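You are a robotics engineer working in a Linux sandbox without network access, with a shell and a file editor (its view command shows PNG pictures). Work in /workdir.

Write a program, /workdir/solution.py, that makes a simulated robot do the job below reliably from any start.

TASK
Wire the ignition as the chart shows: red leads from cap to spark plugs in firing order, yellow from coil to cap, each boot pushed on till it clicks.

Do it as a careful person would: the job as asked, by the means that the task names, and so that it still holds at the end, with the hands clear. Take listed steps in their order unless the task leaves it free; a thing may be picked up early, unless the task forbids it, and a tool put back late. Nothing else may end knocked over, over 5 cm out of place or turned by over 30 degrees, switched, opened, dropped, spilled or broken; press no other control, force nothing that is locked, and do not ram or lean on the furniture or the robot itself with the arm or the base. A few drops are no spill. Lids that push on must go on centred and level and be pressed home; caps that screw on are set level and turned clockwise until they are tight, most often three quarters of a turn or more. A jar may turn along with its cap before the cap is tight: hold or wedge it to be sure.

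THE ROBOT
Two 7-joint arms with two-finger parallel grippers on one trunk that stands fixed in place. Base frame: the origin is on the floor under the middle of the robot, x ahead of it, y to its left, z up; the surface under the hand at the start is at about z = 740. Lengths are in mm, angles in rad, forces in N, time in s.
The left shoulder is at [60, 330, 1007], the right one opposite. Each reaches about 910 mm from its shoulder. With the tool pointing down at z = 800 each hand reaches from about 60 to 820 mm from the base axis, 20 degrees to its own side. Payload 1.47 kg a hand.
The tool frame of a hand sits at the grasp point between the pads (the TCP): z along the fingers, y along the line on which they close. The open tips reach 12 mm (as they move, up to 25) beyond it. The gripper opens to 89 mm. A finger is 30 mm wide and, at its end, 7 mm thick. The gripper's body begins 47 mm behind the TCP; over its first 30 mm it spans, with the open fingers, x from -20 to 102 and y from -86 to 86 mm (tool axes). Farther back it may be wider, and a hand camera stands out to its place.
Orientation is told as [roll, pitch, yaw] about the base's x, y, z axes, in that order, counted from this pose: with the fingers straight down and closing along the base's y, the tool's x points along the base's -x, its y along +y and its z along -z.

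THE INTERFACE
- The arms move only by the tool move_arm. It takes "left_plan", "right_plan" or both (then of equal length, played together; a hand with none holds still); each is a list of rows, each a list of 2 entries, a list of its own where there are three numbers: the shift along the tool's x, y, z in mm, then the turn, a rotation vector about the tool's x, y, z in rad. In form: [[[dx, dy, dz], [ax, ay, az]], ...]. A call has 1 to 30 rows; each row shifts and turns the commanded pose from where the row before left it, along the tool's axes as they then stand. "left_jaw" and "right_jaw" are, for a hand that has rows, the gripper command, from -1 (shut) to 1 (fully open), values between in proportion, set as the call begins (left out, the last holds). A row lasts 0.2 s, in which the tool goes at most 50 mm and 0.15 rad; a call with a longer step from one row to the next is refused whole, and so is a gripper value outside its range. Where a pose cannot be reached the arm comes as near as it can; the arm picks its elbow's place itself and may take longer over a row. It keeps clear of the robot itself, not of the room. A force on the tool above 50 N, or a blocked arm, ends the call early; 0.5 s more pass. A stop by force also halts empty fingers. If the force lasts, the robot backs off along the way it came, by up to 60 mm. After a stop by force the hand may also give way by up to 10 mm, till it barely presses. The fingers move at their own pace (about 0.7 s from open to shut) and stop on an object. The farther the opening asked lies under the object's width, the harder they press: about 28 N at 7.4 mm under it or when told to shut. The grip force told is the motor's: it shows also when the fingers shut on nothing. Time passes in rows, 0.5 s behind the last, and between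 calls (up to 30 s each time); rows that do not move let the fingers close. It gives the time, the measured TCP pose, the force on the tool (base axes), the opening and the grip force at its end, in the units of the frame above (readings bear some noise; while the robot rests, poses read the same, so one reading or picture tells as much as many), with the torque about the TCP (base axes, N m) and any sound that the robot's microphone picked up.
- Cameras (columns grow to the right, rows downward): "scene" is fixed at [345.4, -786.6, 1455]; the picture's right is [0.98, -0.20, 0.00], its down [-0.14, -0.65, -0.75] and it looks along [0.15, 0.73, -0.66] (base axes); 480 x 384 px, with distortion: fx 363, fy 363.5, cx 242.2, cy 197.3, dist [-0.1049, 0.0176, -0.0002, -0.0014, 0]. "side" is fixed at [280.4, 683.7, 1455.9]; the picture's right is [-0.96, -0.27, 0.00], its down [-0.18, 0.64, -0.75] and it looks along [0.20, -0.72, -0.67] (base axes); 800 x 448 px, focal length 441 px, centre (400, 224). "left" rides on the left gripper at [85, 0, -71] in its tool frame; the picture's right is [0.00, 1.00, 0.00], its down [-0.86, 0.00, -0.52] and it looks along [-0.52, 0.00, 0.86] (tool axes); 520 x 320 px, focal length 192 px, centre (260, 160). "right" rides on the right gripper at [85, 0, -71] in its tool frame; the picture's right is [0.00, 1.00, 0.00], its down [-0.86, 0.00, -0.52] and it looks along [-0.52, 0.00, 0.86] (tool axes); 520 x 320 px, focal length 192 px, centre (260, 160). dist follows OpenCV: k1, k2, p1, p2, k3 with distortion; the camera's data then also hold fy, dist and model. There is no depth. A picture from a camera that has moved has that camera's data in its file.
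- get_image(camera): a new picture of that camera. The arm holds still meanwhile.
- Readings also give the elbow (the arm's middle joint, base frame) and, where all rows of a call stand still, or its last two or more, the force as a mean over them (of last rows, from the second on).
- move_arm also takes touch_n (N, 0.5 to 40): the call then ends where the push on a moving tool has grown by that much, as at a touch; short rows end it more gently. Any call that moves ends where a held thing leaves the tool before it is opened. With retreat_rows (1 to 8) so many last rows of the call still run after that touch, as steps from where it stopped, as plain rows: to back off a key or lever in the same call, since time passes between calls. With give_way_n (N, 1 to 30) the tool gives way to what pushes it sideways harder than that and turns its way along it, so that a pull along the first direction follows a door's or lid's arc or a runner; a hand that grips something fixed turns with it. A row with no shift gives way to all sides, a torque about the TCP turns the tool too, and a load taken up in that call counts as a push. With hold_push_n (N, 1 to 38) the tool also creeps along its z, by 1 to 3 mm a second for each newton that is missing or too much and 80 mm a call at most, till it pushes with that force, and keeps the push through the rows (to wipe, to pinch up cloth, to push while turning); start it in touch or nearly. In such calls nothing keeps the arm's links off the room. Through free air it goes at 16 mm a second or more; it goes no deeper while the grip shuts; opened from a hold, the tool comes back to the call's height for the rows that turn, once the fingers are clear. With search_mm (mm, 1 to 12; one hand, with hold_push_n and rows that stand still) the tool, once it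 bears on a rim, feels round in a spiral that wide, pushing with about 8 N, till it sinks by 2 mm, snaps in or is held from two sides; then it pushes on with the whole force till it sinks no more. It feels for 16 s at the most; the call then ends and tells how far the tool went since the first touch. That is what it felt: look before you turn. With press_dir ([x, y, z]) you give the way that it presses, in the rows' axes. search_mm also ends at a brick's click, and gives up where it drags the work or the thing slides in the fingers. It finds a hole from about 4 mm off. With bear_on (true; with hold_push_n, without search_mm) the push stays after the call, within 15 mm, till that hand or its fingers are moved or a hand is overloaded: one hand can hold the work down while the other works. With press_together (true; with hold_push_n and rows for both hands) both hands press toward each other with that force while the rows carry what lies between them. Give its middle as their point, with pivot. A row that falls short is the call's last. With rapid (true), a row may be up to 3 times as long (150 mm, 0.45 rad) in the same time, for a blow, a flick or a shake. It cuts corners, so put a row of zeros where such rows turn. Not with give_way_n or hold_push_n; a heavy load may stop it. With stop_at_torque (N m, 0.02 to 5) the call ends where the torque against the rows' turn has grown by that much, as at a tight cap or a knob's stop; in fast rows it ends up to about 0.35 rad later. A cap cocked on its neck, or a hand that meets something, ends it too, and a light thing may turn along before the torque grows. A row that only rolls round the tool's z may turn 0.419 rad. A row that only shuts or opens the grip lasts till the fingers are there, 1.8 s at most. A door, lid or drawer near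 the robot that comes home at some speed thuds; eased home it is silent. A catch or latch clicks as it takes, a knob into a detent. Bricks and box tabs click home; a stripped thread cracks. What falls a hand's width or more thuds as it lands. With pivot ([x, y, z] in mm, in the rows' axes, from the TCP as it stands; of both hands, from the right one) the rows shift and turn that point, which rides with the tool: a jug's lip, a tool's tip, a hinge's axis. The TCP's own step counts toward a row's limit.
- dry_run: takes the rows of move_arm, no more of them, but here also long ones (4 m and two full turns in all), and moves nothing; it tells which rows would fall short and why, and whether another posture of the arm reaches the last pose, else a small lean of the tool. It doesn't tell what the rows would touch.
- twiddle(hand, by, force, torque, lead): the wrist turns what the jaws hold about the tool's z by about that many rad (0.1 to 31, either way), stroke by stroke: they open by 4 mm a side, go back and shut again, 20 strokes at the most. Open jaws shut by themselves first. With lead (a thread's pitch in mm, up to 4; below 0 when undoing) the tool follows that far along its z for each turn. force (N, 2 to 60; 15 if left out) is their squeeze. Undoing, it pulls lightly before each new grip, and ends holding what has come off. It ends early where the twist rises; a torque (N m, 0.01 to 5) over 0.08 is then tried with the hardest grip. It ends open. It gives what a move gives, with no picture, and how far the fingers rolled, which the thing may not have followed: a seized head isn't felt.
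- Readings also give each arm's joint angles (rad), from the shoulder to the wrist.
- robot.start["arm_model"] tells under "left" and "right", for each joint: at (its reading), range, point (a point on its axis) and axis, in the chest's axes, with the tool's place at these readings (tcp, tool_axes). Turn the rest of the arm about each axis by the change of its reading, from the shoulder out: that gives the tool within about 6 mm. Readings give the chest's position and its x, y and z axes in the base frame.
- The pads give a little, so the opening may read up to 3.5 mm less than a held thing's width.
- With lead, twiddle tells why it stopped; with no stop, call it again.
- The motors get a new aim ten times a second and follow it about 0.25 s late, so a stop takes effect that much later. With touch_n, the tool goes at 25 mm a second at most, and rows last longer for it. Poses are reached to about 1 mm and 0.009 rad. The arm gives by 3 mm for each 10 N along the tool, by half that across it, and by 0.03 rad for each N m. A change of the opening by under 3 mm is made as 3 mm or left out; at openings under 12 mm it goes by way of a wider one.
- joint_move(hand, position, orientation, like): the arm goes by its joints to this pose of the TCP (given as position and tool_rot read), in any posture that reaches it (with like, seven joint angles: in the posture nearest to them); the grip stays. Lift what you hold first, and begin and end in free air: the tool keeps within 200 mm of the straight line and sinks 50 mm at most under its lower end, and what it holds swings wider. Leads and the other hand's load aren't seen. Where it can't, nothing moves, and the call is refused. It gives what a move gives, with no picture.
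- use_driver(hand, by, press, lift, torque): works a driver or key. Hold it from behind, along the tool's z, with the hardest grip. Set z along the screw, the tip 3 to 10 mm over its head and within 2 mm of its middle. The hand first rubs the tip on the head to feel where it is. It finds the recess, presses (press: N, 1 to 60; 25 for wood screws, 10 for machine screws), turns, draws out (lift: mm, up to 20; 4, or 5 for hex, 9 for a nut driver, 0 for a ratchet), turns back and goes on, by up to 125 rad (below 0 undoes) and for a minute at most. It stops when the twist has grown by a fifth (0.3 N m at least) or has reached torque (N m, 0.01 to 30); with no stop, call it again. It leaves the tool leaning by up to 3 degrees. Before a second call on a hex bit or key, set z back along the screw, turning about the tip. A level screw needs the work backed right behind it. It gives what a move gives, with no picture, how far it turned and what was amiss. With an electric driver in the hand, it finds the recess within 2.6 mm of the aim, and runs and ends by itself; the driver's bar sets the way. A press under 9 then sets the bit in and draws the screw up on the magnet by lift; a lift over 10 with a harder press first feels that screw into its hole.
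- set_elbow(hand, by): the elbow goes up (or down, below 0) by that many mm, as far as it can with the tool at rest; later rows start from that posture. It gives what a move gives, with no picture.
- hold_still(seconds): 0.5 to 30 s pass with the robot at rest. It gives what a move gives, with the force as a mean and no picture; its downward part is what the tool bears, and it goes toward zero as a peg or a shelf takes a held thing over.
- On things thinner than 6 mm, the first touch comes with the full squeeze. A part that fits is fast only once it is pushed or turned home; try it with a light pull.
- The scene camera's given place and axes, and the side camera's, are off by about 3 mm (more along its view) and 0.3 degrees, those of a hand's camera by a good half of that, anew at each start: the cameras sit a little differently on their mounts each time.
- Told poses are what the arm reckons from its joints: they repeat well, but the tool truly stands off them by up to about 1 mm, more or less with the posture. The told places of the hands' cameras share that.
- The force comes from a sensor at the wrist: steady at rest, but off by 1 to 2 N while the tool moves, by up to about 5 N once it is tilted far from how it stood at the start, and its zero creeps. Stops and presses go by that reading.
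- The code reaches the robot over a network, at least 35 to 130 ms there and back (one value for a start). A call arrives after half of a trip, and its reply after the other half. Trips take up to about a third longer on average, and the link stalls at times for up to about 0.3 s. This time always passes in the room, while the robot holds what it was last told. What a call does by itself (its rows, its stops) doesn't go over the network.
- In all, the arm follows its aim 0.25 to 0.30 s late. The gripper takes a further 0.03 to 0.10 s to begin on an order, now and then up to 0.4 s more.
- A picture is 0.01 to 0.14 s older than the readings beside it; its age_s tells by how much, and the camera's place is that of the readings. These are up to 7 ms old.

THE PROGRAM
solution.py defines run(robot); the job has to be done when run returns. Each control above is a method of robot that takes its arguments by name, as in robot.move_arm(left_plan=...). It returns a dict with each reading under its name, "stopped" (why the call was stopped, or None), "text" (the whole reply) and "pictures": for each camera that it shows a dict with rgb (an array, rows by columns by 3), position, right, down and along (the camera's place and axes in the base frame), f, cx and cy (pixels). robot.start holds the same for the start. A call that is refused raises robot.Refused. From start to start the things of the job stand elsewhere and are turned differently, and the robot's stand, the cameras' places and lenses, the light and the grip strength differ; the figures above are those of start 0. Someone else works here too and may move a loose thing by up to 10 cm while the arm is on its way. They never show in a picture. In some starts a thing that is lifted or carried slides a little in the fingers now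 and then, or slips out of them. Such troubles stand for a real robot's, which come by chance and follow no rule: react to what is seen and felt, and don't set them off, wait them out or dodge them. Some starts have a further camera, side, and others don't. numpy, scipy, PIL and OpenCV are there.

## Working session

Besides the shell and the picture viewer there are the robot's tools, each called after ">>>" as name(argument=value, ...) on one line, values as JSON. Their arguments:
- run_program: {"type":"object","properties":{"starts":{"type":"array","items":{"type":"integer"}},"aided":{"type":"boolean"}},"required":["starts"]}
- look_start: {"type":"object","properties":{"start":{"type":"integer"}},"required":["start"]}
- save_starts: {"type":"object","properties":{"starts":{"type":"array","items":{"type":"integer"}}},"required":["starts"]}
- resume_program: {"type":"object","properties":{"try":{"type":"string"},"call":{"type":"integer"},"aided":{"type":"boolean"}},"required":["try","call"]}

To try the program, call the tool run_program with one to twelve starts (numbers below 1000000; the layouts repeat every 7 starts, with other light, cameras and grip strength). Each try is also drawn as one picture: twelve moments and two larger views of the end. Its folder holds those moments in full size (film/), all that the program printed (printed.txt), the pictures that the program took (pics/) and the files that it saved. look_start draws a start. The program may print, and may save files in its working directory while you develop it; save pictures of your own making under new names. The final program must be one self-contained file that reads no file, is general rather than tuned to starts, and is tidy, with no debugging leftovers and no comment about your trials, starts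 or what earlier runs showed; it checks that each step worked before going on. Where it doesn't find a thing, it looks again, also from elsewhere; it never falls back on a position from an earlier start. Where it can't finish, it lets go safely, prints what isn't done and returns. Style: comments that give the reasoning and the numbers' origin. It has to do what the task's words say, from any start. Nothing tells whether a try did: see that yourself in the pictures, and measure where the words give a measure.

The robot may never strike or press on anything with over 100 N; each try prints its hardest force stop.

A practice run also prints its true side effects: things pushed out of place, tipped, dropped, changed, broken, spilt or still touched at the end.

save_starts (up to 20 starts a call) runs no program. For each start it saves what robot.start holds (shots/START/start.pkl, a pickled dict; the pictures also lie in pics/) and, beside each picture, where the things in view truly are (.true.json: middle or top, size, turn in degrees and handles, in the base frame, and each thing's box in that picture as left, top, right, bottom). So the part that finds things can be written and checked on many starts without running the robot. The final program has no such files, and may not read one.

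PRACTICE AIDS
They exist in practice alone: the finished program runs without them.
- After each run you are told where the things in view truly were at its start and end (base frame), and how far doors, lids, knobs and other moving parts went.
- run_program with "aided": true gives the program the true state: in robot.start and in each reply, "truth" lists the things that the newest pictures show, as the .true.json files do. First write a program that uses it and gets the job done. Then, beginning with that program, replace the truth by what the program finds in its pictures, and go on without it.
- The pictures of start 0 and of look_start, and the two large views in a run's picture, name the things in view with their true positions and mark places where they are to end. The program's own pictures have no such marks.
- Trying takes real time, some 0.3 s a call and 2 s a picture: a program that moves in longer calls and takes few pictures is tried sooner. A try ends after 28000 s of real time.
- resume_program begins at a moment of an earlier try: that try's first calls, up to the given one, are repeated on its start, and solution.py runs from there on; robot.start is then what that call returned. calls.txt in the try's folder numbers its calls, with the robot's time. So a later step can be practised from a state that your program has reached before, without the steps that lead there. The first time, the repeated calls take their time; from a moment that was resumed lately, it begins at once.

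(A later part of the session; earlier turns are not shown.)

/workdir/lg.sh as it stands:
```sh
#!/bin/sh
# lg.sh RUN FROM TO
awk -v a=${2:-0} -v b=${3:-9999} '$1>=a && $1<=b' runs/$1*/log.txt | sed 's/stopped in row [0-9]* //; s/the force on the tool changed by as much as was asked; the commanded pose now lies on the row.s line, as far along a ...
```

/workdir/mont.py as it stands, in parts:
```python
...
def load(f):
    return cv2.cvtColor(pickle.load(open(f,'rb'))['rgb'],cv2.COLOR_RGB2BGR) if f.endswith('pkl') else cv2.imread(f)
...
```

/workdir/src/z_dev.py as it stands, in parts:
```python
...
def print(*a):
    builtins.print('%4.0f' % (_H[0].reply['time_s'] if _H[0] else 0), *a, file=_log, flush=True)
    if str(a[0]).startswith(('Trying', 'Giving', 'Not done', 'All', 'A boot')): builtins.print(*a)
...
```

```bash
cd /workdir; ls old; for s in 34 49; do echo == $s; grep -v -E "sunk|push |later|ahead|SURVEY|snap|joint_move" runs/032_start$s/log.txt | sed 's/np.float64//g; s/array//g' | cut -c1-150; done
```

```text
e_plan_greedy.py
f_job_greedy.py
v2
v3
v4
v5
== 34
  26 panel [562.3  23.5 740. ] -0.01 22.1 ((292.0), (-638.0), (544.0)) {'left': (2.5286160249740006), 'right': (0.8428720083246829)}
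  38 lift left yellow short [570. 325.] by short  [569. 329.] 98 0.0 [353. 480. 768. 166.]
  60 Trying again: stopped in row 17 (left hand): the force on the tool changed by as much as was asked; the commanded pose now lies on the row's line
  79 lift left yellow short [590. 335.] by short  [590. 339.] 92 0.0 [353. 480. 768. 166.]
 137 drag left red short [374. 299.] by short  [374. 303.] 84 0.0 [334. 303. 768.  90.]
 157 drag right red long [ 319. -230.] by long  [ 319. -234.] -96 0.0 [ 334. -420.  768.  -90.]
 182 drag right red long [ 399. -365.] by long  [ 399. -369.] -89 0.0 [ 380. -420.  768.  -90.]
 202 drag left red short [396. 109.] by short  [396. 113.] 88 0.0 [380. 128. 768.  90.]
 223 lift right red short [549. 115.] by long  [ 517. -418.] -92 0.0 [ 472. -420.  768.  -90.]
 277 drag right red long [ 421. -241.] by long  [ 421. -245.] -89 0.0 [ 426. -420.  768.  -90.]
 303 drag left red short [411. 109.] by None  [413.  55.] -93 0.0 [426.  70. 766. -90.]
 329 plug [('left', 'cap tower for plug 4', ([483., 109., 750.]), 89)]
 362 plug [('right', 'plug 4', ([ 472., -417.,  749.]), -70)]
 395 plug [('left', 'cap tower for plug 2', ([424., 123., 750.]), 93)]
 430 plug [('right', 'plug 2', ([ 420., -364.,  749.]), -76)]
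 463 plug [('left', 'cap tower for plug 3', ([381., 123., 750.]), 88)]
 495 plug [('right', 'plug 3', ([ 379., -403.,  749.]), -80)]
 503       stop stopped in row 5 (right hand): the held thing left the tool; the commanded pose is now the measured one thud
 503 Trying again: stopped in row 5 (right hand): the held thing left the tool; the commanded pose is now the measured one
 508       no reach left [557. -12. 858.  -0.  30.   0.] [426. 112. 772.  90.  30.   0.] 0.03
 512 take back right cap tower for plug 3 [426. 112. 772.  90.  30.   0.]
 521       stop None pop
 572 plug [('left', 'cap tower for plug 3', ([426., 126., 750.]), 82)]
 604 plug [('right', 'plug 3', ([ 391., -394.,  749.]), -78)]
 638 plug [('left', 'cap tower for plug 1', ([335., 109., 750.]), 88)]
 679 plug [('right', 'plug 1', ([ 321., -353.,  749.]), -100)]
 714 lift left yellow short [358. 483.] by short  [355. 485.] 151 0.0 [393. 458. 768.  84.]
 769 plug [('left', 'coil', ([393., 457., 750.]), 84), ('right', "cap's middle tower", ([364.,  84., 750.]), -94)]
 788       stop stopped in row 2 (left hand): the held thing left the tool; the commanded pose is now the measured one None
 788 Trying again: stopped in row 2 (left hand): the held thing left the tool; the commanded pose is now the measured one
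 790       OFF right [364.5 106.6 789.  -92.6  14.9   0.2] [  4.8 -23.6 104.5   5.1   0.    0.1] [0.85, 0.39, 0.17, 1.73, -0.22, 1.25, 2.64] [-0.5, 0.
 794       OFF left [517.9 154.1 961.1   0.3  15.   -0.3] [  0.4  -0.4 -67.9   0.   -0.    0.1] [2.14, -1.17, -1.4, 2.21, -1.4, 1.37, 1.26] [-0.6, -0.
 795       stop None thud
 797       OFF right [ 369.3   82.7 1033.4  -87.5   14.9    0.3] [ -0.4   0.4 -67.3  -0.   -0.   -0.1] [0.85, 0.33, 0.18, 1.6, -0.21, 1.44, 2.6] [-0.7
 804 lift left yellow short [511. 361.] by short  [513. 365.] 67 0.0 [393. 458. 768.  84.]
 856 drag left yellow short [374.  82.] by short raised [374.  78.] -91 0.0 [350.  80. 774. -96.]
 874 plug [('left', 'coil', ([394., 454., 750.]), 83), ('right', "cap's middle tower", ([352.,  82., 750.]), -96)]
== 49
  27 panel [559.7  23.3 740. ] -0.02 21.8 ((290.0), (-640.0), (536.0)) {'left': (-1.0676378772112107), 'right': (-0.8990634755462789)}
  39 lift left yellow short [614. 302.] by short  [615. 305.] 79 0.0 [351. 479. 768. 166.]
  98 drag right red long [ 315. -217.] by long  [ 315. -221.] -91 0.0 [ 332. -421.  768.  -90.]
 125 lift right red short [550. 151.] by long  [ 430. -369.] -102 0.0 [ 424. -421.  768.  -90.]
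 176       no reach left [529. 309. 766.  88.   0.   0.] [470. 127. 768.  90.   0.   0.] 0.03
 176       no reach right [529. 309. 766.  88.   0.   0.] [470. 127. 768.  90.   0.   0.] 0.01
 182 lift left red long [ 529. -227.] by short  [529. 309.] 88 0.0 [470. 187. 768.  90.]
 237 drag left red short [447. 111.] by short raised [447. 115.] 86 0.0 [424. 127. 774.  90.]
 258 drag right red long [ 466. -346.] by long  [ 466. -350.] -91 0.0 [ 470. -421.  768.  -90.]
 278 plug [('left', 'cap tower for plug 4', ([468., 111., 750.]), 91)]
 320 plug [('right', 'plug 4', ([ 472., -419.,  749.]), -71)]
 355 plug [('left', 'cap tower for plug 2', ([424., 125., 750.]), 89)]
 386 plug [('right', 'plug 2', ([ 412., -355.,  749.]), -76)]
 393       stop stopped in row 3 (right hand): the held thing left the tool; the commanded pose is now the measured one None
 393 Trying again: stopped in row 3 (right hand): the held thing left the tool; the commanded pose is now the measured one
 399       no reach left [554.  59. 830.  -0.  30.   0.] [424. 112. 772.  90.  30.   0.] 0.03
 406 take back right cap tower for plug 2 [424. 112. 772.  90.  30.   0.]
 413       stop None pop
 462 drag right red long [ 463. -397.] by long  [ 463. -401.] -77 0.0 [ 424. -421.  768.  -90.]
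 481 drag left red short [405. 111.] by None  [410.  53.] -83 0.0 [424.  69. 766. -90.]
 500 plug [('left', 'cap tower for plug 2', ([426., 127., 750.]), 85)]
 531 drag right red long [ 401. -355.] by long raised [ 401. -359.] -81 0.0 [ 476. -385.  774.  -68.]
 553 plug [('right', 'plug 2', ([ 453., -337.,  749.]), -66)]
 589 plug [('left', 'cap tower for plug 3', ([377., 126., 750.]), 78)]
 628 plug [('right', 'plug 3', ([ 366., -396.,  749.]), -82)]
 663 plug [('left', 'cap tower for plug 1', ([323., 111., 750.]), 92)]
 692 plug [('right', 'plug 1', ([ 321., -356.,  749.]), -100)]
 729 lift left yellow short [354. 474.] by short  [350. 475.] 165 0.0 [390. 457. 768.  84.]
 782 plug [('left', 'coil', ([391., 451., 750.]), 83), ('right', "cap's middle tower", ([364.,  81., 750.]), -92)]
```

```bash
cd /workdir && mkdir -p old/v6 && cp src/*.py old/v6/ && cat src/a_base.py src/b_panel.py
```

```text
"""Wires the ignition trainer: four red leads from cap to plugs, the yellow one from cap to coil.

The chart reads "Firing order 1-3-4-2, clockwise from the white mark. Long boots go on the plugs."
The hand cameras find the panel and trace the leads on the table. Boots that lie badly are first
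dragged into the open. Then one boot at a time is gripped from above and behind and pushed on
until it clicks. Lengths are in mm, forces in N and angles in degrees, in the base frame.
"""
import itertools
from collections import Counter
from contextlib import suppress
from dataclasses import dataclass, replace
from functools import cached_property

import cv2
import numpy as np
from scipy.optimize import minimize
from scipy.spatial import cKDTree
from scipy.spatial.transform import Rotation

FIRING_ORDER = (1, 3, 4, 2)
TABLE_Z = 740.0                                 # from the robot's description; grips feel for it
UP = np.array([0.0, 0.0, 1.0])

# Sizes of the leads, measured on the parts. A boot is a tube with a 9 mm cone toward its cable.
BOOT_LENGTH = {'short': 44.0, 'long': 62.0}
BOOT_RADIUS = {'short': 9.5, 'long': 8.7}
BOOT_DEPTH = {'short': 20.0, 'long': 39.0}      # how far a seated boot covers its terminal
CONE = 9.0
CABLE_RADIUS = 3.5
CABLE_LENGTH = {'red': 481.0, 'yellow': 331.0}  # what shows between the two boots


class Trouble(Exception):
    """A step that could not be done; the message says which."""


def unit(v):
    v = np.asarray(v, float)
    return v / np.maximum(np.linalg.norm(v, axis=-1, keepdims=True), 1e-9)


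def heading(yaw):
    """Level unit vector(s) at this yaw."""
    a = np.radians(yaw)
    return np.stack([np.cos(a), np.sin(a), np.zeros_like(a)], -1)


def yaw_of(v):
    return np.degrees(np.arctan2(v[..., 1], v[..., 0]))


def wrap(angle):
    return (angle + 180.0) % 360.0 - 180.0


def grid(*axes):
    """All combinations of the axes' values, one to a row."""
    return np.stack(np.meshgrid(*axes, indexing='ij'), -1).reshape(-1, len(axes))


def blur(image, sigma):
    return cv2.GaussianBlur(image, (0, 0), sigma)


def lookup(image, u, v, outside=0.0):
    """Bilinear values of an image at any array of pixel places."""
    count = u.size
    places = np.zeros((2, -(-count // 1024) * 1024), np.float32)    # remap takes no very long rows
    places[0, :count], places[1, :count] = u.ravel(), v.ravel()
    values = cv2.remap(image, places[0].reshape(-1, 1024), places[1].reshape(-1, 1024),
                       cv2.INTER_LINEAR, borderValue=(outside,) * 4)
    return values.reshape((-1,) + image.shape[2:])[:count].reshape(u.shape + image.shape[2:])


# ---------------------------------------------------------------------------------- pictures

class View:
    """A hand camera's picture, with colours taken relative to the table's own."""

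    FINGER_ROW = 176        # the finger tips reach up to this row of the picture

    def __init__(self, picture, side_shift=0.0):
        self.axes = np.array([picture['right'], picture['down'], picture['along']], float)
        self.position = np.array(picture['position'], float) + side_shift * self.axes[0]
        self.f = picture['f']
        self.centre = np.array([picture['cx'], picture['cy']]) - 0.5
        rgb = np.asarray(picture['rgb'], np.float32)
        self.width = rgb.shape[1]
        spots = grid(np.arange(310, 600, 8.0), np.arange(-500, 500, 8.0), [TABLE_Z])
        spots = spots[self.sees(spots)]
        table = self.at(rgb, spots) if len(spots) > 50 else rgb[:self.FINGER_ROW].reshape(-1, 3)
        self.rgb = rgb / np.maximum(np.median(table, axis=0), 1).astype(np.float32)

    def project(self, points):
        local = (points - self.position) @ self.axes.T
        pixel = self.f * local[..., :2] / np.maximum(local[..., 2:], 1.0) + self.centre
        return pixel[..., 0], pixel[..., 1]

    def ray(self, u, v):
        return unit(np.append((np.array([u, v]) - self.centre) / self.f, 1.0) @ self.axes)

    def at(self, image, points, outside=0.0):
        return lookup(image, *self.project(points), outside)

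    def sees(self, points):
        """Which points lie in the picture and not behind its fingers."""
        return self.shows(*self.project(points))

    def shows(self, u, v):
        # The half-shut fingers fill a wedge that is 96 pixels wide at their tips.
        beside = (np.abs(u - self.centre[0]) > 48 + v - self.FINGER_ROW) & (v < 270)
        return (u > 1) & (u < self.width - 2) & (v > 1) & ((v < self.FINGER_ROW) | beside)


def camera_side_shift(pictures):
    """How far a hand camera sits to the right of its told place, from where the fingers mirror.

    Of pictures from different poses the brightest value of each pixel is kept, which wipes out
    dark things behind the fingers. The rows used show the pads, about 108 mm from the lens.
    """
    red = np.max([np.asarray(p['rgb'], np.float32)[180:215, :, 0] for p in pictures], axis=0)
    edges = np.abs(cv2.Sobel(blur(red, 1.0), cv2.CV_32F, 1, 0))
    rows, offsets = np.meshgrid(np.arange(edges.shape[0]), np.arange(10, 60, 0.5))
    middle = pictures[0]['cx'] - 0.5
    shifts = np.arange(-12, 12, 0.1)
    match = [np.sum(lookup(edges, middle + s - offsets, rows) * lookup(edges, middle + s + offsets, rows))
             for s in shifts]
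    return -shifts[np.argmax(match)] * 108.0 / pictures[0]['f']


# ---------------------------------------------------------------------------------- the panel

@dataclass(eq=False)
class Socket:
    name: str
    tip: np.ndarray         # the terminal's free end
    boot: str               # the kind of boot that belongs on it
    colour: str
    hand: str               # the hand that does this best
    roll: float = 0.0       # how far to the right of straight above that hand has to come in
    stand_off: float = 70.0     # how far before the tip the boot comes down
    filled: bool = False
    mate: 'Socket' = None   # where the lead's other end belongs

    def rear(self, panel):
        """Where the cable leaves a boot that is seated here."""
        return self.tip + (BOOT_DEPTH[self.boot] - BOOT_LENGTH[self.boot]) * panel.axes[0]


class Panel:
    """The trainer's place. Its own frame has the origin on the table under the tip of the cap's
    middle tower, x along the terminals into the panel, and y to the left. The sizes were measured
    on the trainer; its place, its turn and the turn of the cap come from the pictures."""

    CAP_HEIGHT, TOWER_CIRCLE, TOWER_X, CAP_FACE_X = 84.0, 38.0, 12.0, 37.5
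    MIDDLE = np.array([0.0, 0.0, CAP_HEIGHT])
    COIL = np.array([6.0, 130.0, 63.0])
    PLUGS = np.array([[-9.0, -115.0 - 56.0 * k, 62.3] for k in range(4)])   # numbered from the cap
    BRASS = np.array([2.6, 0.0, 0.8])       # where a brass terminal shows brightest, from its end

    # Boxes (low corner, high corner) round all that is fixed: board, head, plugs, cap, coil.
    SOLIDS = np.array([
        [(88, -336, 0), (105, 188, 150)],
        [(48, -314, 40), (88, -84, 90)],
        *[[tip - (0, 6, 6), tip + (57, 6, 6)] for tip in PLUGS],
        [(36, -56, 30), (88, 56, 140)],
        [(11, -42, 43), (36, 42, 127)],
        [(-1, -7, 78), (36, 7, 92)],
        [(36, 104, 39), (88, 156, 91)],
        [(7, 123, 58), (36, 137, 72)],
    ], float)

    def __init__(self, x, y, yaw, z=TABLE_Z, mark=0.0):
        self.origin = np.array([x, y, z], float)
        self.yaw, self.mark = yaw, mark
        self.axes = np.array([heading(yaw), heading(yaw + 90.0), UP])

    def world(self, local):
        return self.origin + np.asarray(local, float) @ self.axes

    def local(self, points):
        return (points - self.origin) @ self.axes.T

    def towers(self):
        """The outer towers' tips in the panel's frame, clockwise from the marked one."""
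        a = np.radians(self.mark - 90.0 * np.arange(4))
        return np.stack([np.full(4, self.TOWER_X), self.TOWER_CIRCLE * np.sin(a),
                         self.CAP_HEIGHT + self.TOWER_CIRCLE * np.cos(a)], -1)

    def sockets(self):
        """The ten sockets in the order of work: the red leads one by one, then the yellow from the coil.

        The hand comes from above, so the outer towers are filled from the bottom up. To the middle one
        it then passes between the top two, close to the cap, where their cables still run straight."""
        pairs = [[Socket(f'cap tower for plug {number}', self.world(tower), 'short', 'red', 'left'),
                  Socket(f'plug {number}', self.world(self.PLUGS[number - 1]), 'long', 'red', 'right')]
                 for number, tower in zip(FIRING_ORDER, self.towers())]
        pairs.sort(key=lambda pair: pair[0].tip[2])
        # The fingers clear the middle tower when it stands 47 degrees off their way to the lowest one.
        _, left, up = self.MIDDLE - self.local(pairs[0][0].tip)
        slant = np.degrees(np.arctan2(left, up))
        pairs[0][0].roll = np.copysign(47, slant) - slant
        pairs.append([Socket('coil', self.world(self.COIL), 'short', 'yellow', 'left', stand_off=30.0),
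                      Socket("cap's middle tower", self.world(self.MIDDLE), 'short', 'yellow', 'right', 55 - (self.mark + 10) % 90, 10.0)])
        for first, second in pairs:
            first.mate, second.mate = second, first
        return sum(pairs, [])

    def solids(self, sockets):
        """The fixed boxes and those of the seated boots, in the panel's frame."""
        boxes = list(self.SOLIDS)
        for socket in sockets:
            if socket.filled:
                rear, r = self.local(socket.rear(self)), BOOT_RADIUS[socket.boot]
                boxes.append([rear - [0, r, r], rear + [BOOT_LENGTH[socket.boot], r, r]])
        return np.array(boxes)

    def plug_score(self, view):
        """How well the plugs' white insulators (10 wide, from 11.5 behind the tip) stand out where they should."""
        axis = self.PLUGS[:, None] + np.outer([15, 21, 27, 33], [1, 0, 0])

        def white(points):
            return view.at(view.white, self.world(points))

        off = view.panel_pixel * 1.2 + 1.0      # probes lie this far to each side of an edge
        sides = sum(white(axis + [0, s * (5 - off), 0]) - white(axis + [0, s * (5 + off), 0]) for s in (1, -1))
        ends = white(self.PLUGS + [11.5 + off, 0, 0]) - white(self.PLUGS + [11.5 - off, 0, 0])
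        return float(np.sum((sides.mean(1) / 2 + ends / 2) * view.sees(self.world(self.PLUGS))))

    def body_score(self, view):
        """How well the dark cap (108 wide) and coil (50 wide) stand out along their flanks."""
        flanks = np.array([[x, y + side * half, z] for y, z, half in ((0, self.CAP_HEIGHT, 54), (*self.COIL[1:], 25))
                           for x in (48, 60) for side in (1, -1)], float)
        out = np.outer([4, -4] * 4, [0, 1, 0])
        return float(np.mean(view.at(view.white, self.world(flanks + out)) - view.at(view.white, self.world(flanks - out))))

    def brass_score(self, view, tips):
        spots = self.world(np.asarray(tips) + self.BRASS)
        return float(np.sum(view.at(view.brass, spots) * view.sees(spots)))

    def score(self, view, with_towers=False):
        tips = [self.MIDDLE, self.COIL] + list(self.towers() if with_towers else [])
        return self.plug_score(view) + 4 * self.body_score(view) + self.brass_score(view, tips)


def add_panel_maps(view):
    """Maps of what marks the panel: white porcelain, and brass spots about 6 mm wide."""
    red, green, blue = cv2.split(view.rgb)
    view.white = blur(np.minimum(red, blue), 0.7)
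    yellow = green - blue + 0.3 * green
    view.panel_pixel = (view.position[2] - TABLE_Z - Panel.CAP_HEIGHT) / view.f     # mm
    size = 2.5 / view.panel_pixel
    view.brass = 4.0 * (blur(yellow, 0.7 * size) - blur(yellow, 1.8 * size))


def spot_panel(views):
    """A first guess of the panel from afar, or None. The cap is the largest dark red thing."""
    for view in views:
        add_panel_maps(view)
    guesses = []
    for view in views:
        red, green, _ = cv2.split(blur(view.rgb, 1.0))
        capish = blur(((red > 1.35 * green) & (red < 1.0)).astype(np.float32), 10.0)
        ray = view.ray(*cv2.minMaxLoc(capish)[3])
        cap = view.position + ray * (TABLE_Z + Panel.CAP_HEIGHT - view.position[2]) / ray[2]
        guesses += [Panel(*(cap + dx * heading(yaw) + dy * heading(yaw + 90))[:2], yaw)
                    for yaw, dx, dy in grid(np.arange(-30, 31, 2), np.arange(-60, -35, 6), np.arange(-24, 25, 4))]
    scores = [sum(panel.score(view) for view in views) for panel in guesses]
    # Each plug and brass tip in its place adds about a half to a view's score.
    return guesses[np.argmax(scores)] if max(scores) > 2.0 * len(views) else None


def fit_panel(guess, views):
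    """The panel that best explains close pictures of it, or None if it does not show in them."""
    for view in views:
        add_panel_maps(view)

    def cost(p, with_towers=False):
        return -sum(Panel(*p).score(view, with_towers) for view in views)

    def descend(p, with_towers):
        simplex = np.vstack([p, p + np.diag([2, 2, 1, 2, 4][:len(p)])])
        return minimize(cost, p, (with_towers,), 'Nelder-Mead', options={'initial_simplex': simplex, 'xatol': 0.03})

    starts = grid(guess.origin[0] + np.arange(-12, 13, 4), guess.origin[1] + np.arange(-6, 7, 3),
                  guess.yaw + np.arange(-4.5, 5, 1.5), [TABLE_Z])
    place = min((descend(p, False) for p in sorted(starts, key=cost)[:4]), key=lambda fit: fit.fun).x
    # The towers repeat every quarter turn; which one bears the mark is settled afterwards.
    turned = min((np.append(place, turn) for turn in range(0, 90, 3)), key=lambda p: cost(p, True))
    descent = descend(turned, True).x
    panel = Panel(*descent)

    # The mark is a white ring of 11 mm radius on the cap's face, round the foot of one tower.
    a = np.radians(np.arange(0, 360, 10))
    ring = np.stack([np.full(len(a), Panel.CAP_FACE_X - Panel.TOWER_X), 11 * np.sin(a), 11 * np.cos(a)], -1)
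    rings = panel.world(panel.towers()[:, None] + ring)
    whiteness = sum(np.median(view.at(view.white, rings), axis=1) for view in views)
    panel.mark -= 90.0 * np.argmax(whiteness)
    clear_mark = whiteness.max() > 1.4 * np.sort(whiteness)[-2]
    return panel if clear_mark and -cost(descent, True) > 4.0 * len(views) else None
```

```bash
cd /workdir && ./lg.sh 032_start34 765 806 260; echo; awk '{for(i=1;i<=NF;i++) if ($i ~ /^[0-9.]+$/ && $i>780 && $i<800) {print; break}}' runs/032_start34/calls.txt | cut -c1-220 | head -30; tail -3 runs/032_start34/calls.txt | cut -c1-200
```

```text
 765       joint_move right [0.81, -0.76, -0.12, 2.42, -0.36, 1.2, 0.8]
 769 plug [('left', 'coil', ([393., 457., 750.]), 84), ('right', "cap's middle tower", ([364.,  84., 750.]), -94)]
 782    ahead [((40.5), (44.375), 12.8), ((41.6), (44.875), 12.8)]
 785    later 45.625 12.8
 788       stop (left hand): the held thing left the tool; the commanded pose is now the measured one None
 788 Trying again: (left hand): the held thing left the tool; the commanded pose is now the measured one
 790       OFF right [364.5 106.6 789.  -92.6  14.9   0.2] [  4.8 -23.6 104.5   5.1   0.    0.1] [0.85, 0.39, 0.17, 1.73, -0.22, 1.25, 2.64] [-0.5, 0.3, -0.7]
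 794       OFF left [517.9 154.1 961.1   0.3  15.   -0.3] [  0.4  -0.4 -67.9   0.   -0.    0.1] [2.14, -1.17, -1.4, 2.21, -1.4, 1.37, 1.26] [-0.6, -0.3, -0.1]
 795       stop None thud
 797       OFF right [ 369.3   82.7 1033.4  -87.5   14.9    0.3] [ -0.4   0.4 -67.3  -0.   -0.   -0.1] [0.85, 0.33, 0.18, 1.6, -0.21, 1.44, 2.6] [-0.7, 0.5, -0.5]
 800 SURVEY 23 y14 S(352,23,-118) S(511,361,67)
 804 lift left yellow short [511. 361.] by short  [513. 365.] 67 0.0 [393. 458. 768.  84.]

445 780.3 s move_arm
446 781.5 s move_arm
447 781.5 s get_image
448 781.6 s get_image
449 785.4 s move_arm
450 785.5 s get_image
451 787.3 s move_arm
452 788.3 s move_arm
453 790.5 s move_arm
454 791.5 s move_arm
455 793.4 s move_arm
456 794.2 s move_arm
457 795.2 s move_arm
458 796.4 s move_arm
459 797.2 s move_arm
534 922.9 s get_image
535 922.9 s get_image
536 926.8 s move_arm
```

```bash
cd /workdir && cat src/c_leads.py; cat exp16.py; cat mk.sh
```

```text
# ---------------------------------------------------------------------------------- the leads

@dataclass(eq=False)
class Boot:
    kind: str
    middle: np.ndarray      # of its axis
    yaw: float              # the way its mouth points
    fit: float              # how well its outline shows, about 0.5 when it lies in the open
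    cable: dict             # how much of each colour comes out of its cone, 0 to 1

    @property
    def mouth(self):
        return self.middle + heading(self.yaw) * BOOT_LENGTH[self.kind] / 2

    @property
    def rear(self):
        return 2 * self.middle - self.mouth

    def covers(self, points, margin=2.0):
        offset = points - self.middle
        return ((abs(offset @ heading(self.yaw)) < BOOT_LENGTH[self.kind] / 2 + margin)
                & (abs(offset @ heading(self.yaw + 90)) < BOOT_RADIUS[self.kind] + margin))


@dataclass(eq=False)
class Lead:
    colour: str
    boots: list             # two, or one where the other is hidden or seated
    path: np.ndarray        # points along the cable, from the first boot on
    cost: float             # how poorly the pictures bear it out
    anchor: Socket = None   # where its other boot is seated

    @cached_property
    def rubber(self):
        """Points that cover its boots to within 3 mm of their outline."""
        marks = grid(np.linspace(-0.42, 0.45, 9), [-6.0, 0.0, 6.0])
        return np.vstack([boot.middle + marks[:, :1] * BOOT_LENGTH[boot.kind] * heading(boot.yaw)
                          + marks[:, 1:] * heading(boot.yaw + 90) for boot in self.boots])


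def find_table(views):
    """The table's front, right and left edge: where its colour ends, going out from the middle."""
    xs, ys = np.arange(200, 540, 2.0), np.arange(-800, 800, 2.0)
    points = grid(xs, ys, [TABLE_Z]).reshape(len(xs), len(ys), 3)
    plain = np.zeros(points.shape[:2], bool)
    for view in views:
        red, green, blue = np.moveaxis(view.at(view.rgb, points), -1, 0)
        plain |= view.sees(points) & (green > 0.6) & (abs(red - green) < 0.15 * green) & (abs(blue - green) < 0.15 * green)

    def reach(share, start, way):
        while 0 <= start + 8 * way < len(share) and share[start + way:start + 8 * way:way].max() > 0.3:
            start += way
        return start

    front = reach(plain[:, abs(ys) < 500].mean(1), len(xs) - 1, -1)
    across = plain[front:].mean(0)
    # The sides have a wooden trim, which is kept out.
    return xs[front], ys[reach(across, len(ys) // 2, -1)] + 24, ys[reach(across, len(ys) // 2, 1)] - 24


class Scene:
    """What one or two pictures show of the table, with the panel and its seated boots masked out."""

    STEP = 8.0              # of a cable's trace

    def __init__(self, views, panel, sockets, table):
        self.views, self.table = views, table
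        self.far = panel.world([Panel.SOLIDS[0, 0, 0], 0, 0])[0] + 120.0
        corners = np.array(list(itertools.product((0, 1), repeat=3)))
        for view in views:
            red, green, blue = cv2.split(blur(view.rgb, 0.5))
            rows, columns = np.indices(red.shape)
            seen = view.shows(columns, rows).astype(np.float32)
            for low, high in panel.solids(sockets):
                points = panel.world(low + corners * (high - low))
                if np.all((points - view.position) @ view.axes[2] > 10):
                    outline = cv2.convexHull(np.stack(view.project(points), -1).astype(np.float32))
                    cv2.fillConvexPoly(seen, np.round(outline).astype(np.int32), 0.0)
            # Colour ratios hold in shadow too. They are 0.5 on a cable; blur thins them to 0.26.
            reddish = (red - green - 0.35 * np.maximum(green - blue, 0)) / (red + green + 0.1)
            yellowish = (green - blue) / (green + blue + 0.1)
            view.maps = cv2.merge([np.clip(reddish / 0.26, 0, 1), np.clip(yellowish / 0.26, 0, 1),
                                   np.minimum(red, 0.9), seen])

    def on_table(self, points):
        front, right, left = self.table
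        return (points[..., 0] > front - 2) & (points[..., 1] > right) & (points[..., 1] < left)

    def sample(self, points):
        """How red, yellow and dark the points are (0 to 1), and whether any picture shows them."""
        values = np.array([view.at(view.maps, points) for view in self.views])
        weights = (values[..., 3] > 0.99) * self.on_table(points)
        seen = weights.any(0)
        mean = (values * weights[..., None]).sum(0) / np.maximum(weights.sum(0), 1)[..., None]
        # Rubber has 0.3 of the table's brightness, the deepest shadow under the panel 0.55.
        dark = np.clip((0.68 - mean[..., 2]) / 0.3, 0, 1) * seen
        return {'red': mean[..., 0], 'yellow': mean[..., 1], 'dark': dark, 'seen': seen}

    def shows_empty(self, socket, panel):
        """Whether the pictures show no cable where it would leave a boot on this socket."""
        stub = socket.rear(panel) - np.outer([6, 10, 14], panel.axes[0])
        shown = [view.at(view.maps, stub)[:, int(socket.colour == 'yellow')].mean() for view in self.views if view.sees(stub).all()]
        return max(shown, default=1.0) < 0.25

    def outline_fit(self, kind, middles, yaws):
        """For many poses of a boot: the mean step in brightness across its outline."""
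        half, r = BOOT_LENGTH[kind] / 2, BOOT_RADIUS[kind]
        flank = np.linspace(CONE + 1 - half, half - 3, 6)
        # Along, across, how high the edge stands out (either way, on top only), normal (2), weight.
        marks = np.array([(s, side * r, 0, 0, 0, side, 0.5 / 12) for s in flank for side in (1, -1)]
                         + [(half, t * r, r * np.sqrt(1 - t * t), 0, 1, 0, 0.25 / 3) for t in (-0.6, 0, 0.6)]
                         + [(CONE / 2 - half, side * 7, -2, 0, -0.5, side * 0.87, 0.06) for side in (1, -1)]
                         + [(-half, 0, 0, CABLE_RADIUS, -1, 0, 0.13)])
        axis = heading(yaws)[:, None]
        total, count = 0.0, 0.0
        for view in self.views:
            sight = (middles - view.position)[:, None]
            off = 1.3 * np.linalg.norm(sight, axis=-1, keepdims=True) / view.f + 0.5
            slant = np.tan(np.arcsin(0.99 * np.sum(axis * unit(sight), -1, keepdims=True)))
            across = unit(np.cross(sight, axis))
            along = marks[:, :1] + marks[:, 2:3] * abs(slant) + marks[:, 3:4] * slant
            edge = middles[:, None] + along * axis + marks[:, 1:2] * across
            normal = marks[:, 4:5] * axis + marks[:, 5:6] * across
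            inner, outer = view.at(view.maps, edge - off * normal), view.at(view.maps, edge + off * normal)
            step = outer[..., 2] - inner[..., 2] - np.maximum(inner[..., 2] - 0.55, 0)
            # Near things count for more; a hidden part of the outline counts as a faint one.
            weight = (np.minimum(inner[..., 3], outer[..., 3]) > 0.99) / off[..., 0] ** 2
            total, count = total + weight * step, count + weight
        return ((total + 1e-4 * 0.15) / (count + 1e-4)) @ marks[:, 6]

    def fit_boot(self, kind, middle, yaw, reach=14.0):
        """The boot that fits best near this pose, by searches on ever finer grids."""
        middle = np.array([middle[0], middle[1], TABLE_Z + BOOT_RADIUS[kind]])
        for along, across, turn in ((reach, 6.0, 12.0), (3.0, 2.0, 4.5), (1.0, 0.7, 1.5)):
            steps = grid(np.linspace(-along, along, 11), np.linspace(-across, across, 5), np.linspace(-turn, turn, 5))
            middles = middle + steps[:, :1] * heading(yaw) + steps[:, 1:2] * heading(yaw + 90)
            fits = self.outline_fit(kind, middles, yaw + steps[:, 2])
            best = np.argmax(fits)
            middle, yaw = middles[best], wrap(yaw + steps[best, 2])
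        stub = middle - heading(yaw + np.array([-5.0, 0, 5]))[:, None] * (BOOT_LENGTH[kind] / 2 + np.array([[6], [10], [14]]))
        shown = self.sample(stub - 2 * UP)
        cable = {colour: float(np.where(shown['seen'], shown[colour], 0.3).mean(1).max()) for colour in CABLE_LENGTH}
        return Boot(kind, middle, float(yaw), float(fits[best]), cable)

    def boot_candidates(self):
        """For each dark patch of a boot's size, its fits as either kind and either way round."""
        xs, ys = np.arange(self.table[0] - 10, self.far, 2.0), np.arange(self.table[1], self.table[2], 2.0)
        dark = self.sample(grid(xs, ys, [TABLE_Z + 9.0]))['dark'].reshape(len(xs), len(ys)).astype(np.float32)
        offsets = grid(np.arange(-26, 27, 2.0), np.arange(-26, 27, 2.0), [0.0]).reshape(27, 27, 3)
        yaws, responses = np.arange(0, 180, 10.0), []
        for yaw in yaws:
            along, across = abs(offsets @ heading(yaw)), abs(offsets @ heading(yaw + 90))
            core, flanks = (along < 18) & (across < 7), (along < 18) & (across > 11) & (across < 17)
            responses.append(cv2.filter2D(dark, -1, (core / core.sum() - 0.6 * flanks / flanks.sum()).astype(np.float32)))
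        strength = np.max(responses, axis=0)
        found = []
        while strength.max() > 0.3 and len(found) < 20:
            i, j = np.unravel_index(np.argmax(strength), strength.shape)
            yaw = yaws[np.argmax([response[i, j] for response in responses])]
            fits = [self.fit_boot(kind, (xs[i], ys[j]), yaw + turn) for kind in BOOT_LENGTH for turn in (0, 180)]
            best = max(fits, key=lambda boot: boot.fit)
            cv2.circle(strength, (int(j), int(i)), 4, 0.0, -1)
            ends = [(int((p[1] - ys[0]) / 2), int((p[0] - xs[0]) / 2)) for p in (best.rear, best.mouth)]
            cv2.line(strength, *ends, 0.0, 11)
            found.append(sorted(fits, key=lambda boot: -boot.fit))
        distinct = []
        for fits in sorted(found, key=lambda fits: -fits[0].fit):
            if fits[0].fit > 0.2 and not any(other[0].covers(fits[0].middle) for other in distinct):
                distinct.append(fits)
        return distinct

    def trace(self, boot, colour):
        """Beam search along the cable. Gives, step by step, the places, yaws, costs and parents."""
        turns = np.array([-24.0, -14, -7, -2.5, 0, 2.5, 7, 14, 24])
        other = 'yellow' if colour == 'red' else 'red'
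        start = grid([-2.0, 0, 2], [-10.0, 0, 10])
        place = boot.rear + start[:, :1] * heading(boot.yaw + 90)
        place[:, 2] = TABLE_Z + 5.0
        beams = [(place, boot.yaw + 180 + start[:, 1], np.zeros(len(start)), None)]
        for _ in range(int(CABLE_LENGTH[colour] / self.STEP) + 6):
            place, yaw, cost, _ = beams[-1]
            parent = np.repeat(np.arange(len(yaw)), len(turns))
            turn = np.tile(turns, len(yaw))
            yaw = yaw[parent] + turn
            place = place[parent] + self.STEP * heading(yaw)
            shown = self.sample(place)
            # Where something may lie over the cable, its absence costs less.
            covered = np.where(shown['seen'], np.maximum(shown[other], shown['dark']), 1.0)
            cost = cost[parent] + (1 - shown[colour]) * (1.5 - 1.15 * covered) + (turn / 22.0) ** 2
            order = np.argsort(cost)
            cells = np.round(np.column_stack([place[order, :2] / 2.5, yaw[order] / 7.0])).astype(np.int64)
            _, first = np.unique(cells @ [1 << 40, 1 << 20, 1], return_index=True)
            keep = order[np.sort(first)[:300]]
            beams.append((place[keep], yaw[keep], cost[keep], parent[keep]))
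        return beams

    @staticmethod
    def path_of(beams, step, index):
        path = []
        for place, _, _, parent in beams[step::-1]:
            path.append(place[index])
            index = None if parent is None else parent[index]
        return np.array(path[::-1])

    def join(self, beams, boot, colour):
        """The cost and path of the best trace that runs into this boot's cone at the cable's length."""
        best = (np.inf, 0, 0)
        for step in range(len(beams) - 14, len(beams)):
            place, yaw, cost, _ = beams[step]
            left = boot.rear - place
            along, across = left @ heading(boot.yaw), left @ heading(boot.yaw + 90)
            length = step * self.STEP + along
            total = (cost + (across / 4) ** 2 + (wrap(yaw - boot.yaw) / 25) ** 2 + (along / 10) ** 2
                     + ((length - CABLE_LENGTH[colour]) / 12) ** 2)
            best = min(best, (total.min(), step, np.argmin(total)))
        return best[0], self.path_of(beams, *best[1:])

    def find_leads(self, loose, former=()):
        """Pairs the boots into at most loose[colour] whole leads; other boots come with a tail only,
        and once for each kind that they may be.

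        Crossings are settled by the cable's stiffness and known length, and by the pairs that the
        former survey found."""
        patches = self.boot_candidates()
        ends = []                                           # (patch, boot, colour, doubt, beams)
        for k, fits in enumerate(patches):
            for boot, colour in itertools.product(fits, CABLE_LENGTH):
                doubt = 30 * (fits[0].fit - boot.fit) + 30 * max(0.35 - boot.fit, 0) + 4 * (1 - boot.cable[colour])
                if boot.cable[colour] > 0.25 and doubt < 8 and (colour == 'red' or boot.kind == 'short'):
                    ends.append((k, boot, colour, doubt, self.trace(boot, colour)))

        pairs = []
        for (k, a, colour, doubt_a, beams), (n, b, colour_b, doubt_b, _) in itertools.permutations(ends, 2):
            if k != n and colour == colour_b and (colour == 'yellow' or a.kind != b.kind):
                cost, path = self.join(beams, b, colour)
                known = any(len(lead.boots) == 2 and all(min(np.linalg.norm(boot.middle - old.middle) for old in lead.boots) < 20
                                                         for boot in (a, b)) for lead in former)
                cost += doubt_a + doubt_b - 8 * known
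                if cost < 35:
                    pairs.append(({k, n}, Lead(colour, [a, b], path, cost)))
        pairs = sorted(pairs, key=lambda pair: pair[1].cost)[:40]

        def best_set(first, used, counts):
            best = (0.0, [])
            for i, (pair, lead) in enumerate(pairs[first:], first):
                if counts[lead.colour] > 0 and not pair & used:
                    cost, rest = best_set(i + 1, used | pair, {**counts, lead.colour: counts[lead.colour] - 1})
                    best = min(best, (cost + lead.cost - 35, [i] + rest))
            return best

        chosen = best_set(0, set(), loose)[1]
        leads, used = [pairs[i][1] for i in chosen], set().union(*(pairs[i][0] for i in chosen))
        for k, boot, colour, doubt, beams in sorted(ends, key=lambda end: end[3]):
            step = int(CABLE_LENGTH[colour] / self.STEP)
            if not used & {k, (k, boot.kind)} and doubt < 4 and boot.cable[colour] > 0.5:
                used.add((k, boot.kind))
                leads.append(Lead(colour, [boot], self.path_of(beams, step, 0), doubt + beams[step][2][0]))
        return leads

# stress test: let go of a carried boot at a random point
_travel = Job.travel; _R = [None, set()]
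P_DROP = {25.0: 0.3, 12.0: 0.12}
def travel(self, routes, **o):
    if _R[0] is None: _R[0] = np.random.default_rng(int(self.hands.reply['time_s'] * 1000))
    r = _R[0]; key = sum(s.filled for s in self.sockets)
    if self.carried and set(routes) <= set(self.carried) and key not in _R[1] and r.random() < P_DROP.get(o.get('step'), 0) and self.hands.pose(list(routes)[0])[2] > TABLE_Z + 45:
        _R[1].add(key); f = r.uniform(0.3, 1); part = {}
        for h, route in routes.items():
            path = between([self.hands.pose(h), *route], 10, 4); part[h] = path[:max(int(f * len(path)), 1)][::-3][::-1]
        _travel(self, part, **o); h = r.choice(list(self.carried))
        print('   DROP', h, key, self.hands.pose(h)); builtins.print('DROP at', round(self.hands.reply['time_s']), h, key, self.hands.pose(h).round())
        self.hands.set_gap(h, OPEN); self.hands.set_gap(h, 0)
        raise Trouble('dropped on purpose')
    return _travel(self, routes, **o)
Job.travel = travel
#!/bin/sh
cd /workdir; if [ "$1" = final ]; then cat src/[a-y]_*.py > solution.py; else cat src/[a-z]_*.py > solution.py; fi; python3 -m py_compile solution.py && wc -l solution.py
```

```bash
cd /workdir && grep -l "pop" runs/0[2-3]*/log.txt | head -30; echo; grep -h -B3 "pop" runs/02[0-9]*/log.txt runs/03*/log.txt | grep -v SURVEY | cut -c1-140 | head -60; ls shots | head -30
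```

```text
runs/022_start21/log.txt
runs/023_start21/log.txt
runs/024_start28/log.txt
runs/026_start0/log.txt
runs/026_start1/log.txt
runs/026_start4/log.txt
runs/026_start5/log.txt
runs/032_start34/log.txt
runs/032_start49/log.txt

 623          step [543.9 155.4 821.5   0.   15.    0. ] [3.7, -3.7, 0.1]
 624          step [542.  155.3 822.    0.2  15.4  -0.3] [9.1, -6.0, -0.1]
 624          step [539.7 155.6 822.8  -0.2  15.   -0.1] [8.5, -7.1, 0.1]
 625       stop None pop
--
 623          step [543.3 155.1 822.8   0.1  15.3   0.1] [2.9, -3.6, -0.1]
 624          step [542.9 155.4 822.7  -0.1  15.5  -0.3] [8.5, -6.0, 0.1]
 624          step [539.7 155.7 823.   -0.   15.1  -0.4] [8.6, -7.4, 0.4]
 625       stop None pop
--
 360 Trying again: the lead for the plug 2 cannot be gripped
 368       joint_move left [1.79, -1.18, -0.65, 2.33, -1.0, 1.74, 1.23]
 378       stop None pop
--
1172 Trying again: dropped on purpose
1179       joint_move left [1.42, -1.16, -0.57, 2.42, -0.86, 1.59, 1.0]
1189       stop None pop
--
 854 Trying again: the lead for the plug 1 is not to be seen
 869       stop None pop
--
 601 Trying again: the lead for the plug 2 cannot be gripped
 618       stop None pop
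--
 544 Trying again: the lead for the plug 1 is not to be seen
 559       stop None pop
--
 508       no reach left [557. -12. 858.  -0.  30.   0.] [426. 112. 772.  90.  30.   0.] 0.03
 510       joint_move right [1.58, -1.25, -0.59, 2.4, -0.95, 1.72, 1.09]
 512 take back right cap tower for plug 3 [426. 112. 772.  90.  30.   0.]
 521       stop None pop
--
 399       no reach left [554.  59. 830.  -0.  30.   0.] [424. 112. 772.  90.  30.   0.] 0.03
 402       joint_move right [0.13, -0.85, 0.11, 2.49, 0.0, 1.12, 0.21]
 406 take back right cap tower for plug 2 [424. 112. 772.  90.  30.   0.]
 413       stop None pop
0
1
10
11
12
13
14
15
16
17
18
19
2
3
4
5
6
7
8
9
```

```bash
cd /workdir && python3 - <<'E'
import re,glob,numpy as np
# sink depth and forces at each push in the latest runs
S=[];P=[];n=0;retry=0
for f in glob.glob('runs/03[12]*/log.txt'):
    L=open(f).read().split('\n')
    prev=None
    for l in L:
        if 'sunk' in l:
            v=[float(x) for x in re.findall(r'-?\d+\.?\d*',l)]
            S.append(v[1:4]+v[7:10])
            if prev=='sunk': retry+=1; print(f,l)
            prev='sunk'
        elif ' push ' in l:
            v=[float(x) for x in re.findall(r'-?\d+\.?\d*',l)]
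            P.append(v[1:4]+v[7:10]); prev='push'
            if 'True' not in l: print(f,l)
S=np.array(S);P=np.array(P);np.set_printoptions(precision=1,suppress=True)
print(len(S),len(P),retry)
for A in (S,P):
    for m in (A[:,0]<30,A[:,0]>=30): print(m.sum(),A[m].min(0),A[m].max(0))
E
```

```text
runs/032_start49/log.txt  297    sunk [ 3.8  0.3  0.  -0.1  0.1 -0.5] [0.4, -0.2, -0.6]
runs/032_start49/log.txt  301    sunk [14.9  1.  -2.3  0.  -0.1  0.1] [2.0, -0.4, -3.5]
runs/032_start49/log.txt  606    sunk [ 4.  -0.1  0.2  0.1  0.3 -0.1] [0.9, 0.2, -0.8]
runs/032_start49/log.txt  610    sunk [12.9  1.5 -3.1 -0.2 -0.4  0.1] [3.5, -0.6, -2.1]
runs/032_start49/log.txt  807    sunk [ 5.  -0.5  0.2 -0.   0.   0. ] [0.8, 0.1, -0.6]
runs/032_start49/log.txt  810    sunk [-0.4 -0.8  0.1 -0.1  0.   0. ] [-0.7, -0.1, -0.5]
runs/032_start49/log.txt  814    sunk [13.7 -1.  -1.3 -0.4 -0.4  0. ] [2.2, -2.3, -4.1]
runs/032_start43/log.txt  416    sunk [ 2.7  1.2 -0.  -0.   0.1  0.2] [-0.1, 0.1, 0.1]
runs/032_start43/log.txt  420    sunk [12.   1.1 -2.2 -0.  -0.1  0.2] [1.1, -0.1, -1.9]
runs/032_start34/log.txt  656    sunk [ 5.9  0.9 -0.2 -0.1 -0.1  0. ] [0.2, -0.1, -0.4]
runs/032_start34/log.txt  660    sunk [-1.2 -0.6 -0.1 -0.1 -0.2  0. ] [-0.9, -0.3, -0.5]
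runs/032_start34/log.txt  664    sunk [13.8 -0.8 -2.3 -0.4  0.  -0.1] [2.1, -2.5, -2.6]
134 122 12
96 [-1.2 -2.  -3.7 -2.  -2.9 -4.1] [29.5  2.4  1.2  4.5  4.3  0.8]
38 [30.  -0.9 -2.8  0.3 -0.7 -3.2] [35.8  3.4  0.5  2.6  3.9  1. ]
74 [15.4 -1.1 -1.8 -1.9 -4.7 -6. ] [23.9  2.9  0.7  5.7  4.8  1.1]
48 [34.4 -0.9 -1.3  0.1 -3.1 -6.4] [43.4  2.8  0.6  4.6  6.6  1.8]
```

```bash
cd /workdir && python3 - <<'E'
import pickle,numpy as np,cv2
T=[]
for s in range(14):
    d=pickle.load(open(f'shots/{s}/start.pkl','rb'))
    P=d['pictures']; name='side' if 'side' in P else 'scene'
    p=P[name]; im=np.asarray(p['rgb'])
    # chart plane, seen square on
    ys,zs=np.meshgrid(np.linspace(260,-300,420),np.linspace(1160,820,255))
    pts=np.stack([np.full_like(ys,CH:=800),ys,zs],-1)
    l=(pts-p['position'])@np.array([p['right'],p['down'],p['along']]).T
    u=p['f']*l[...,0]/l[...,2]+p['cx'];v=p['f']*l[...,1]/l[...,2]+p['cy']
    t=cv2.remap(im,u.astype('f4'),v.astype('f4'),cv2.INTER_CUBIC)[...,::-1].copy()
    cv2.putText(t,f'{s} {name}',(5,245),0,.6,(0,0,255),2);T.append((s,name,t))
best={}
for s,n,t in T:
    if s%7 not in best or (n=='side' and best[s%7][0]!='side'): best[s%7]=(n,t)
L=[best[k][1] for k in range(7)]+[np.zeros_like(T[0][2])]*2
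cv2.imwrite('v/a.png',np.vstack([np.hstack(L[i:i+3]) for i in (0,3,6)]))
E
```

```text
(no output)
```

View /workdir/v/a.png

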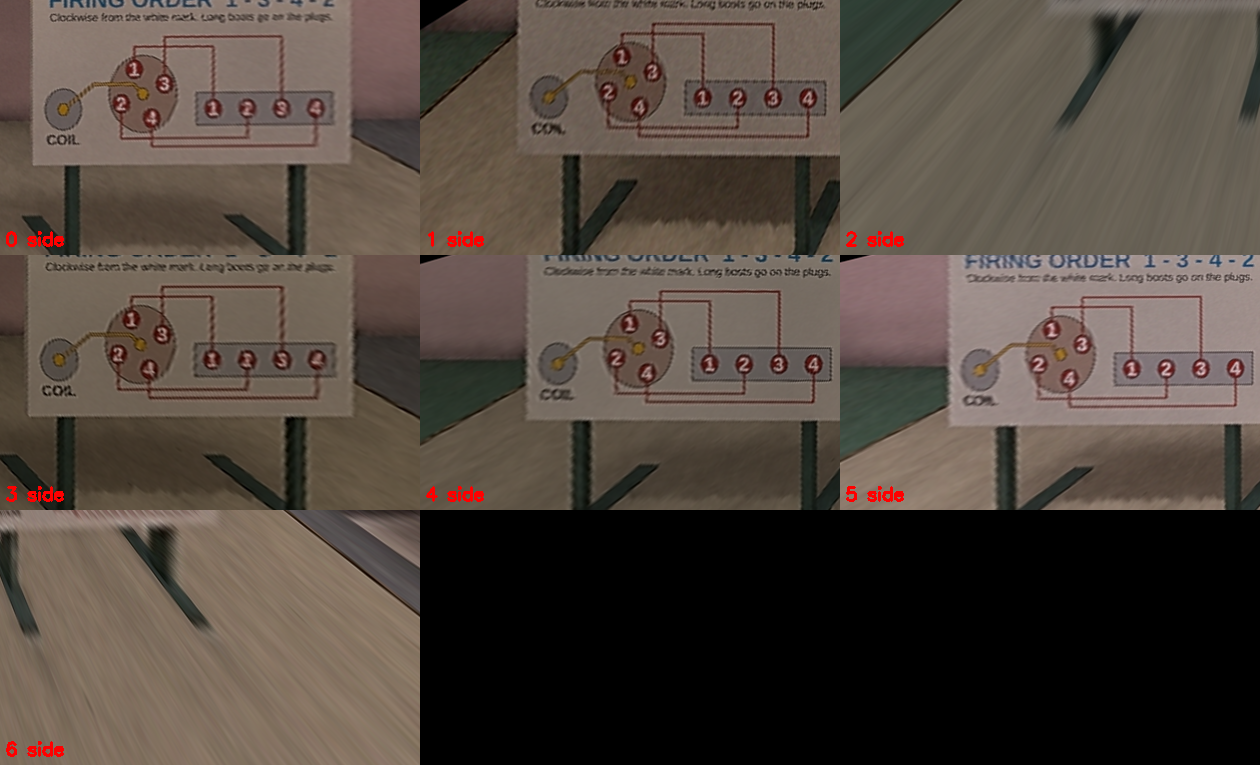

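```bash
cd /workdir && python3 - <<'E'
import pickle,numpy as np,cv2
L=[]
for s in (2,6):
    d=pickle.load(open(f'shots/{s}/start.pkl','rb'))
    row=[]
    for n in ('scene','side'):
        if n in d['pictures']:
            im=np.asarray(d['pictures'][n]['rgb'])[...,::-1]; row.append(cv2.resize(im,(int(im.shape[1]*448/im.shape[0]),448)))
    r=np.hstack(row); L.append(np.pad(r,((0,0),(0,1360-r.shape[1]),(0,0))))
cv2.imwrite('v/a.png',np.vstack(L))
E
```

```text
(no output)
```

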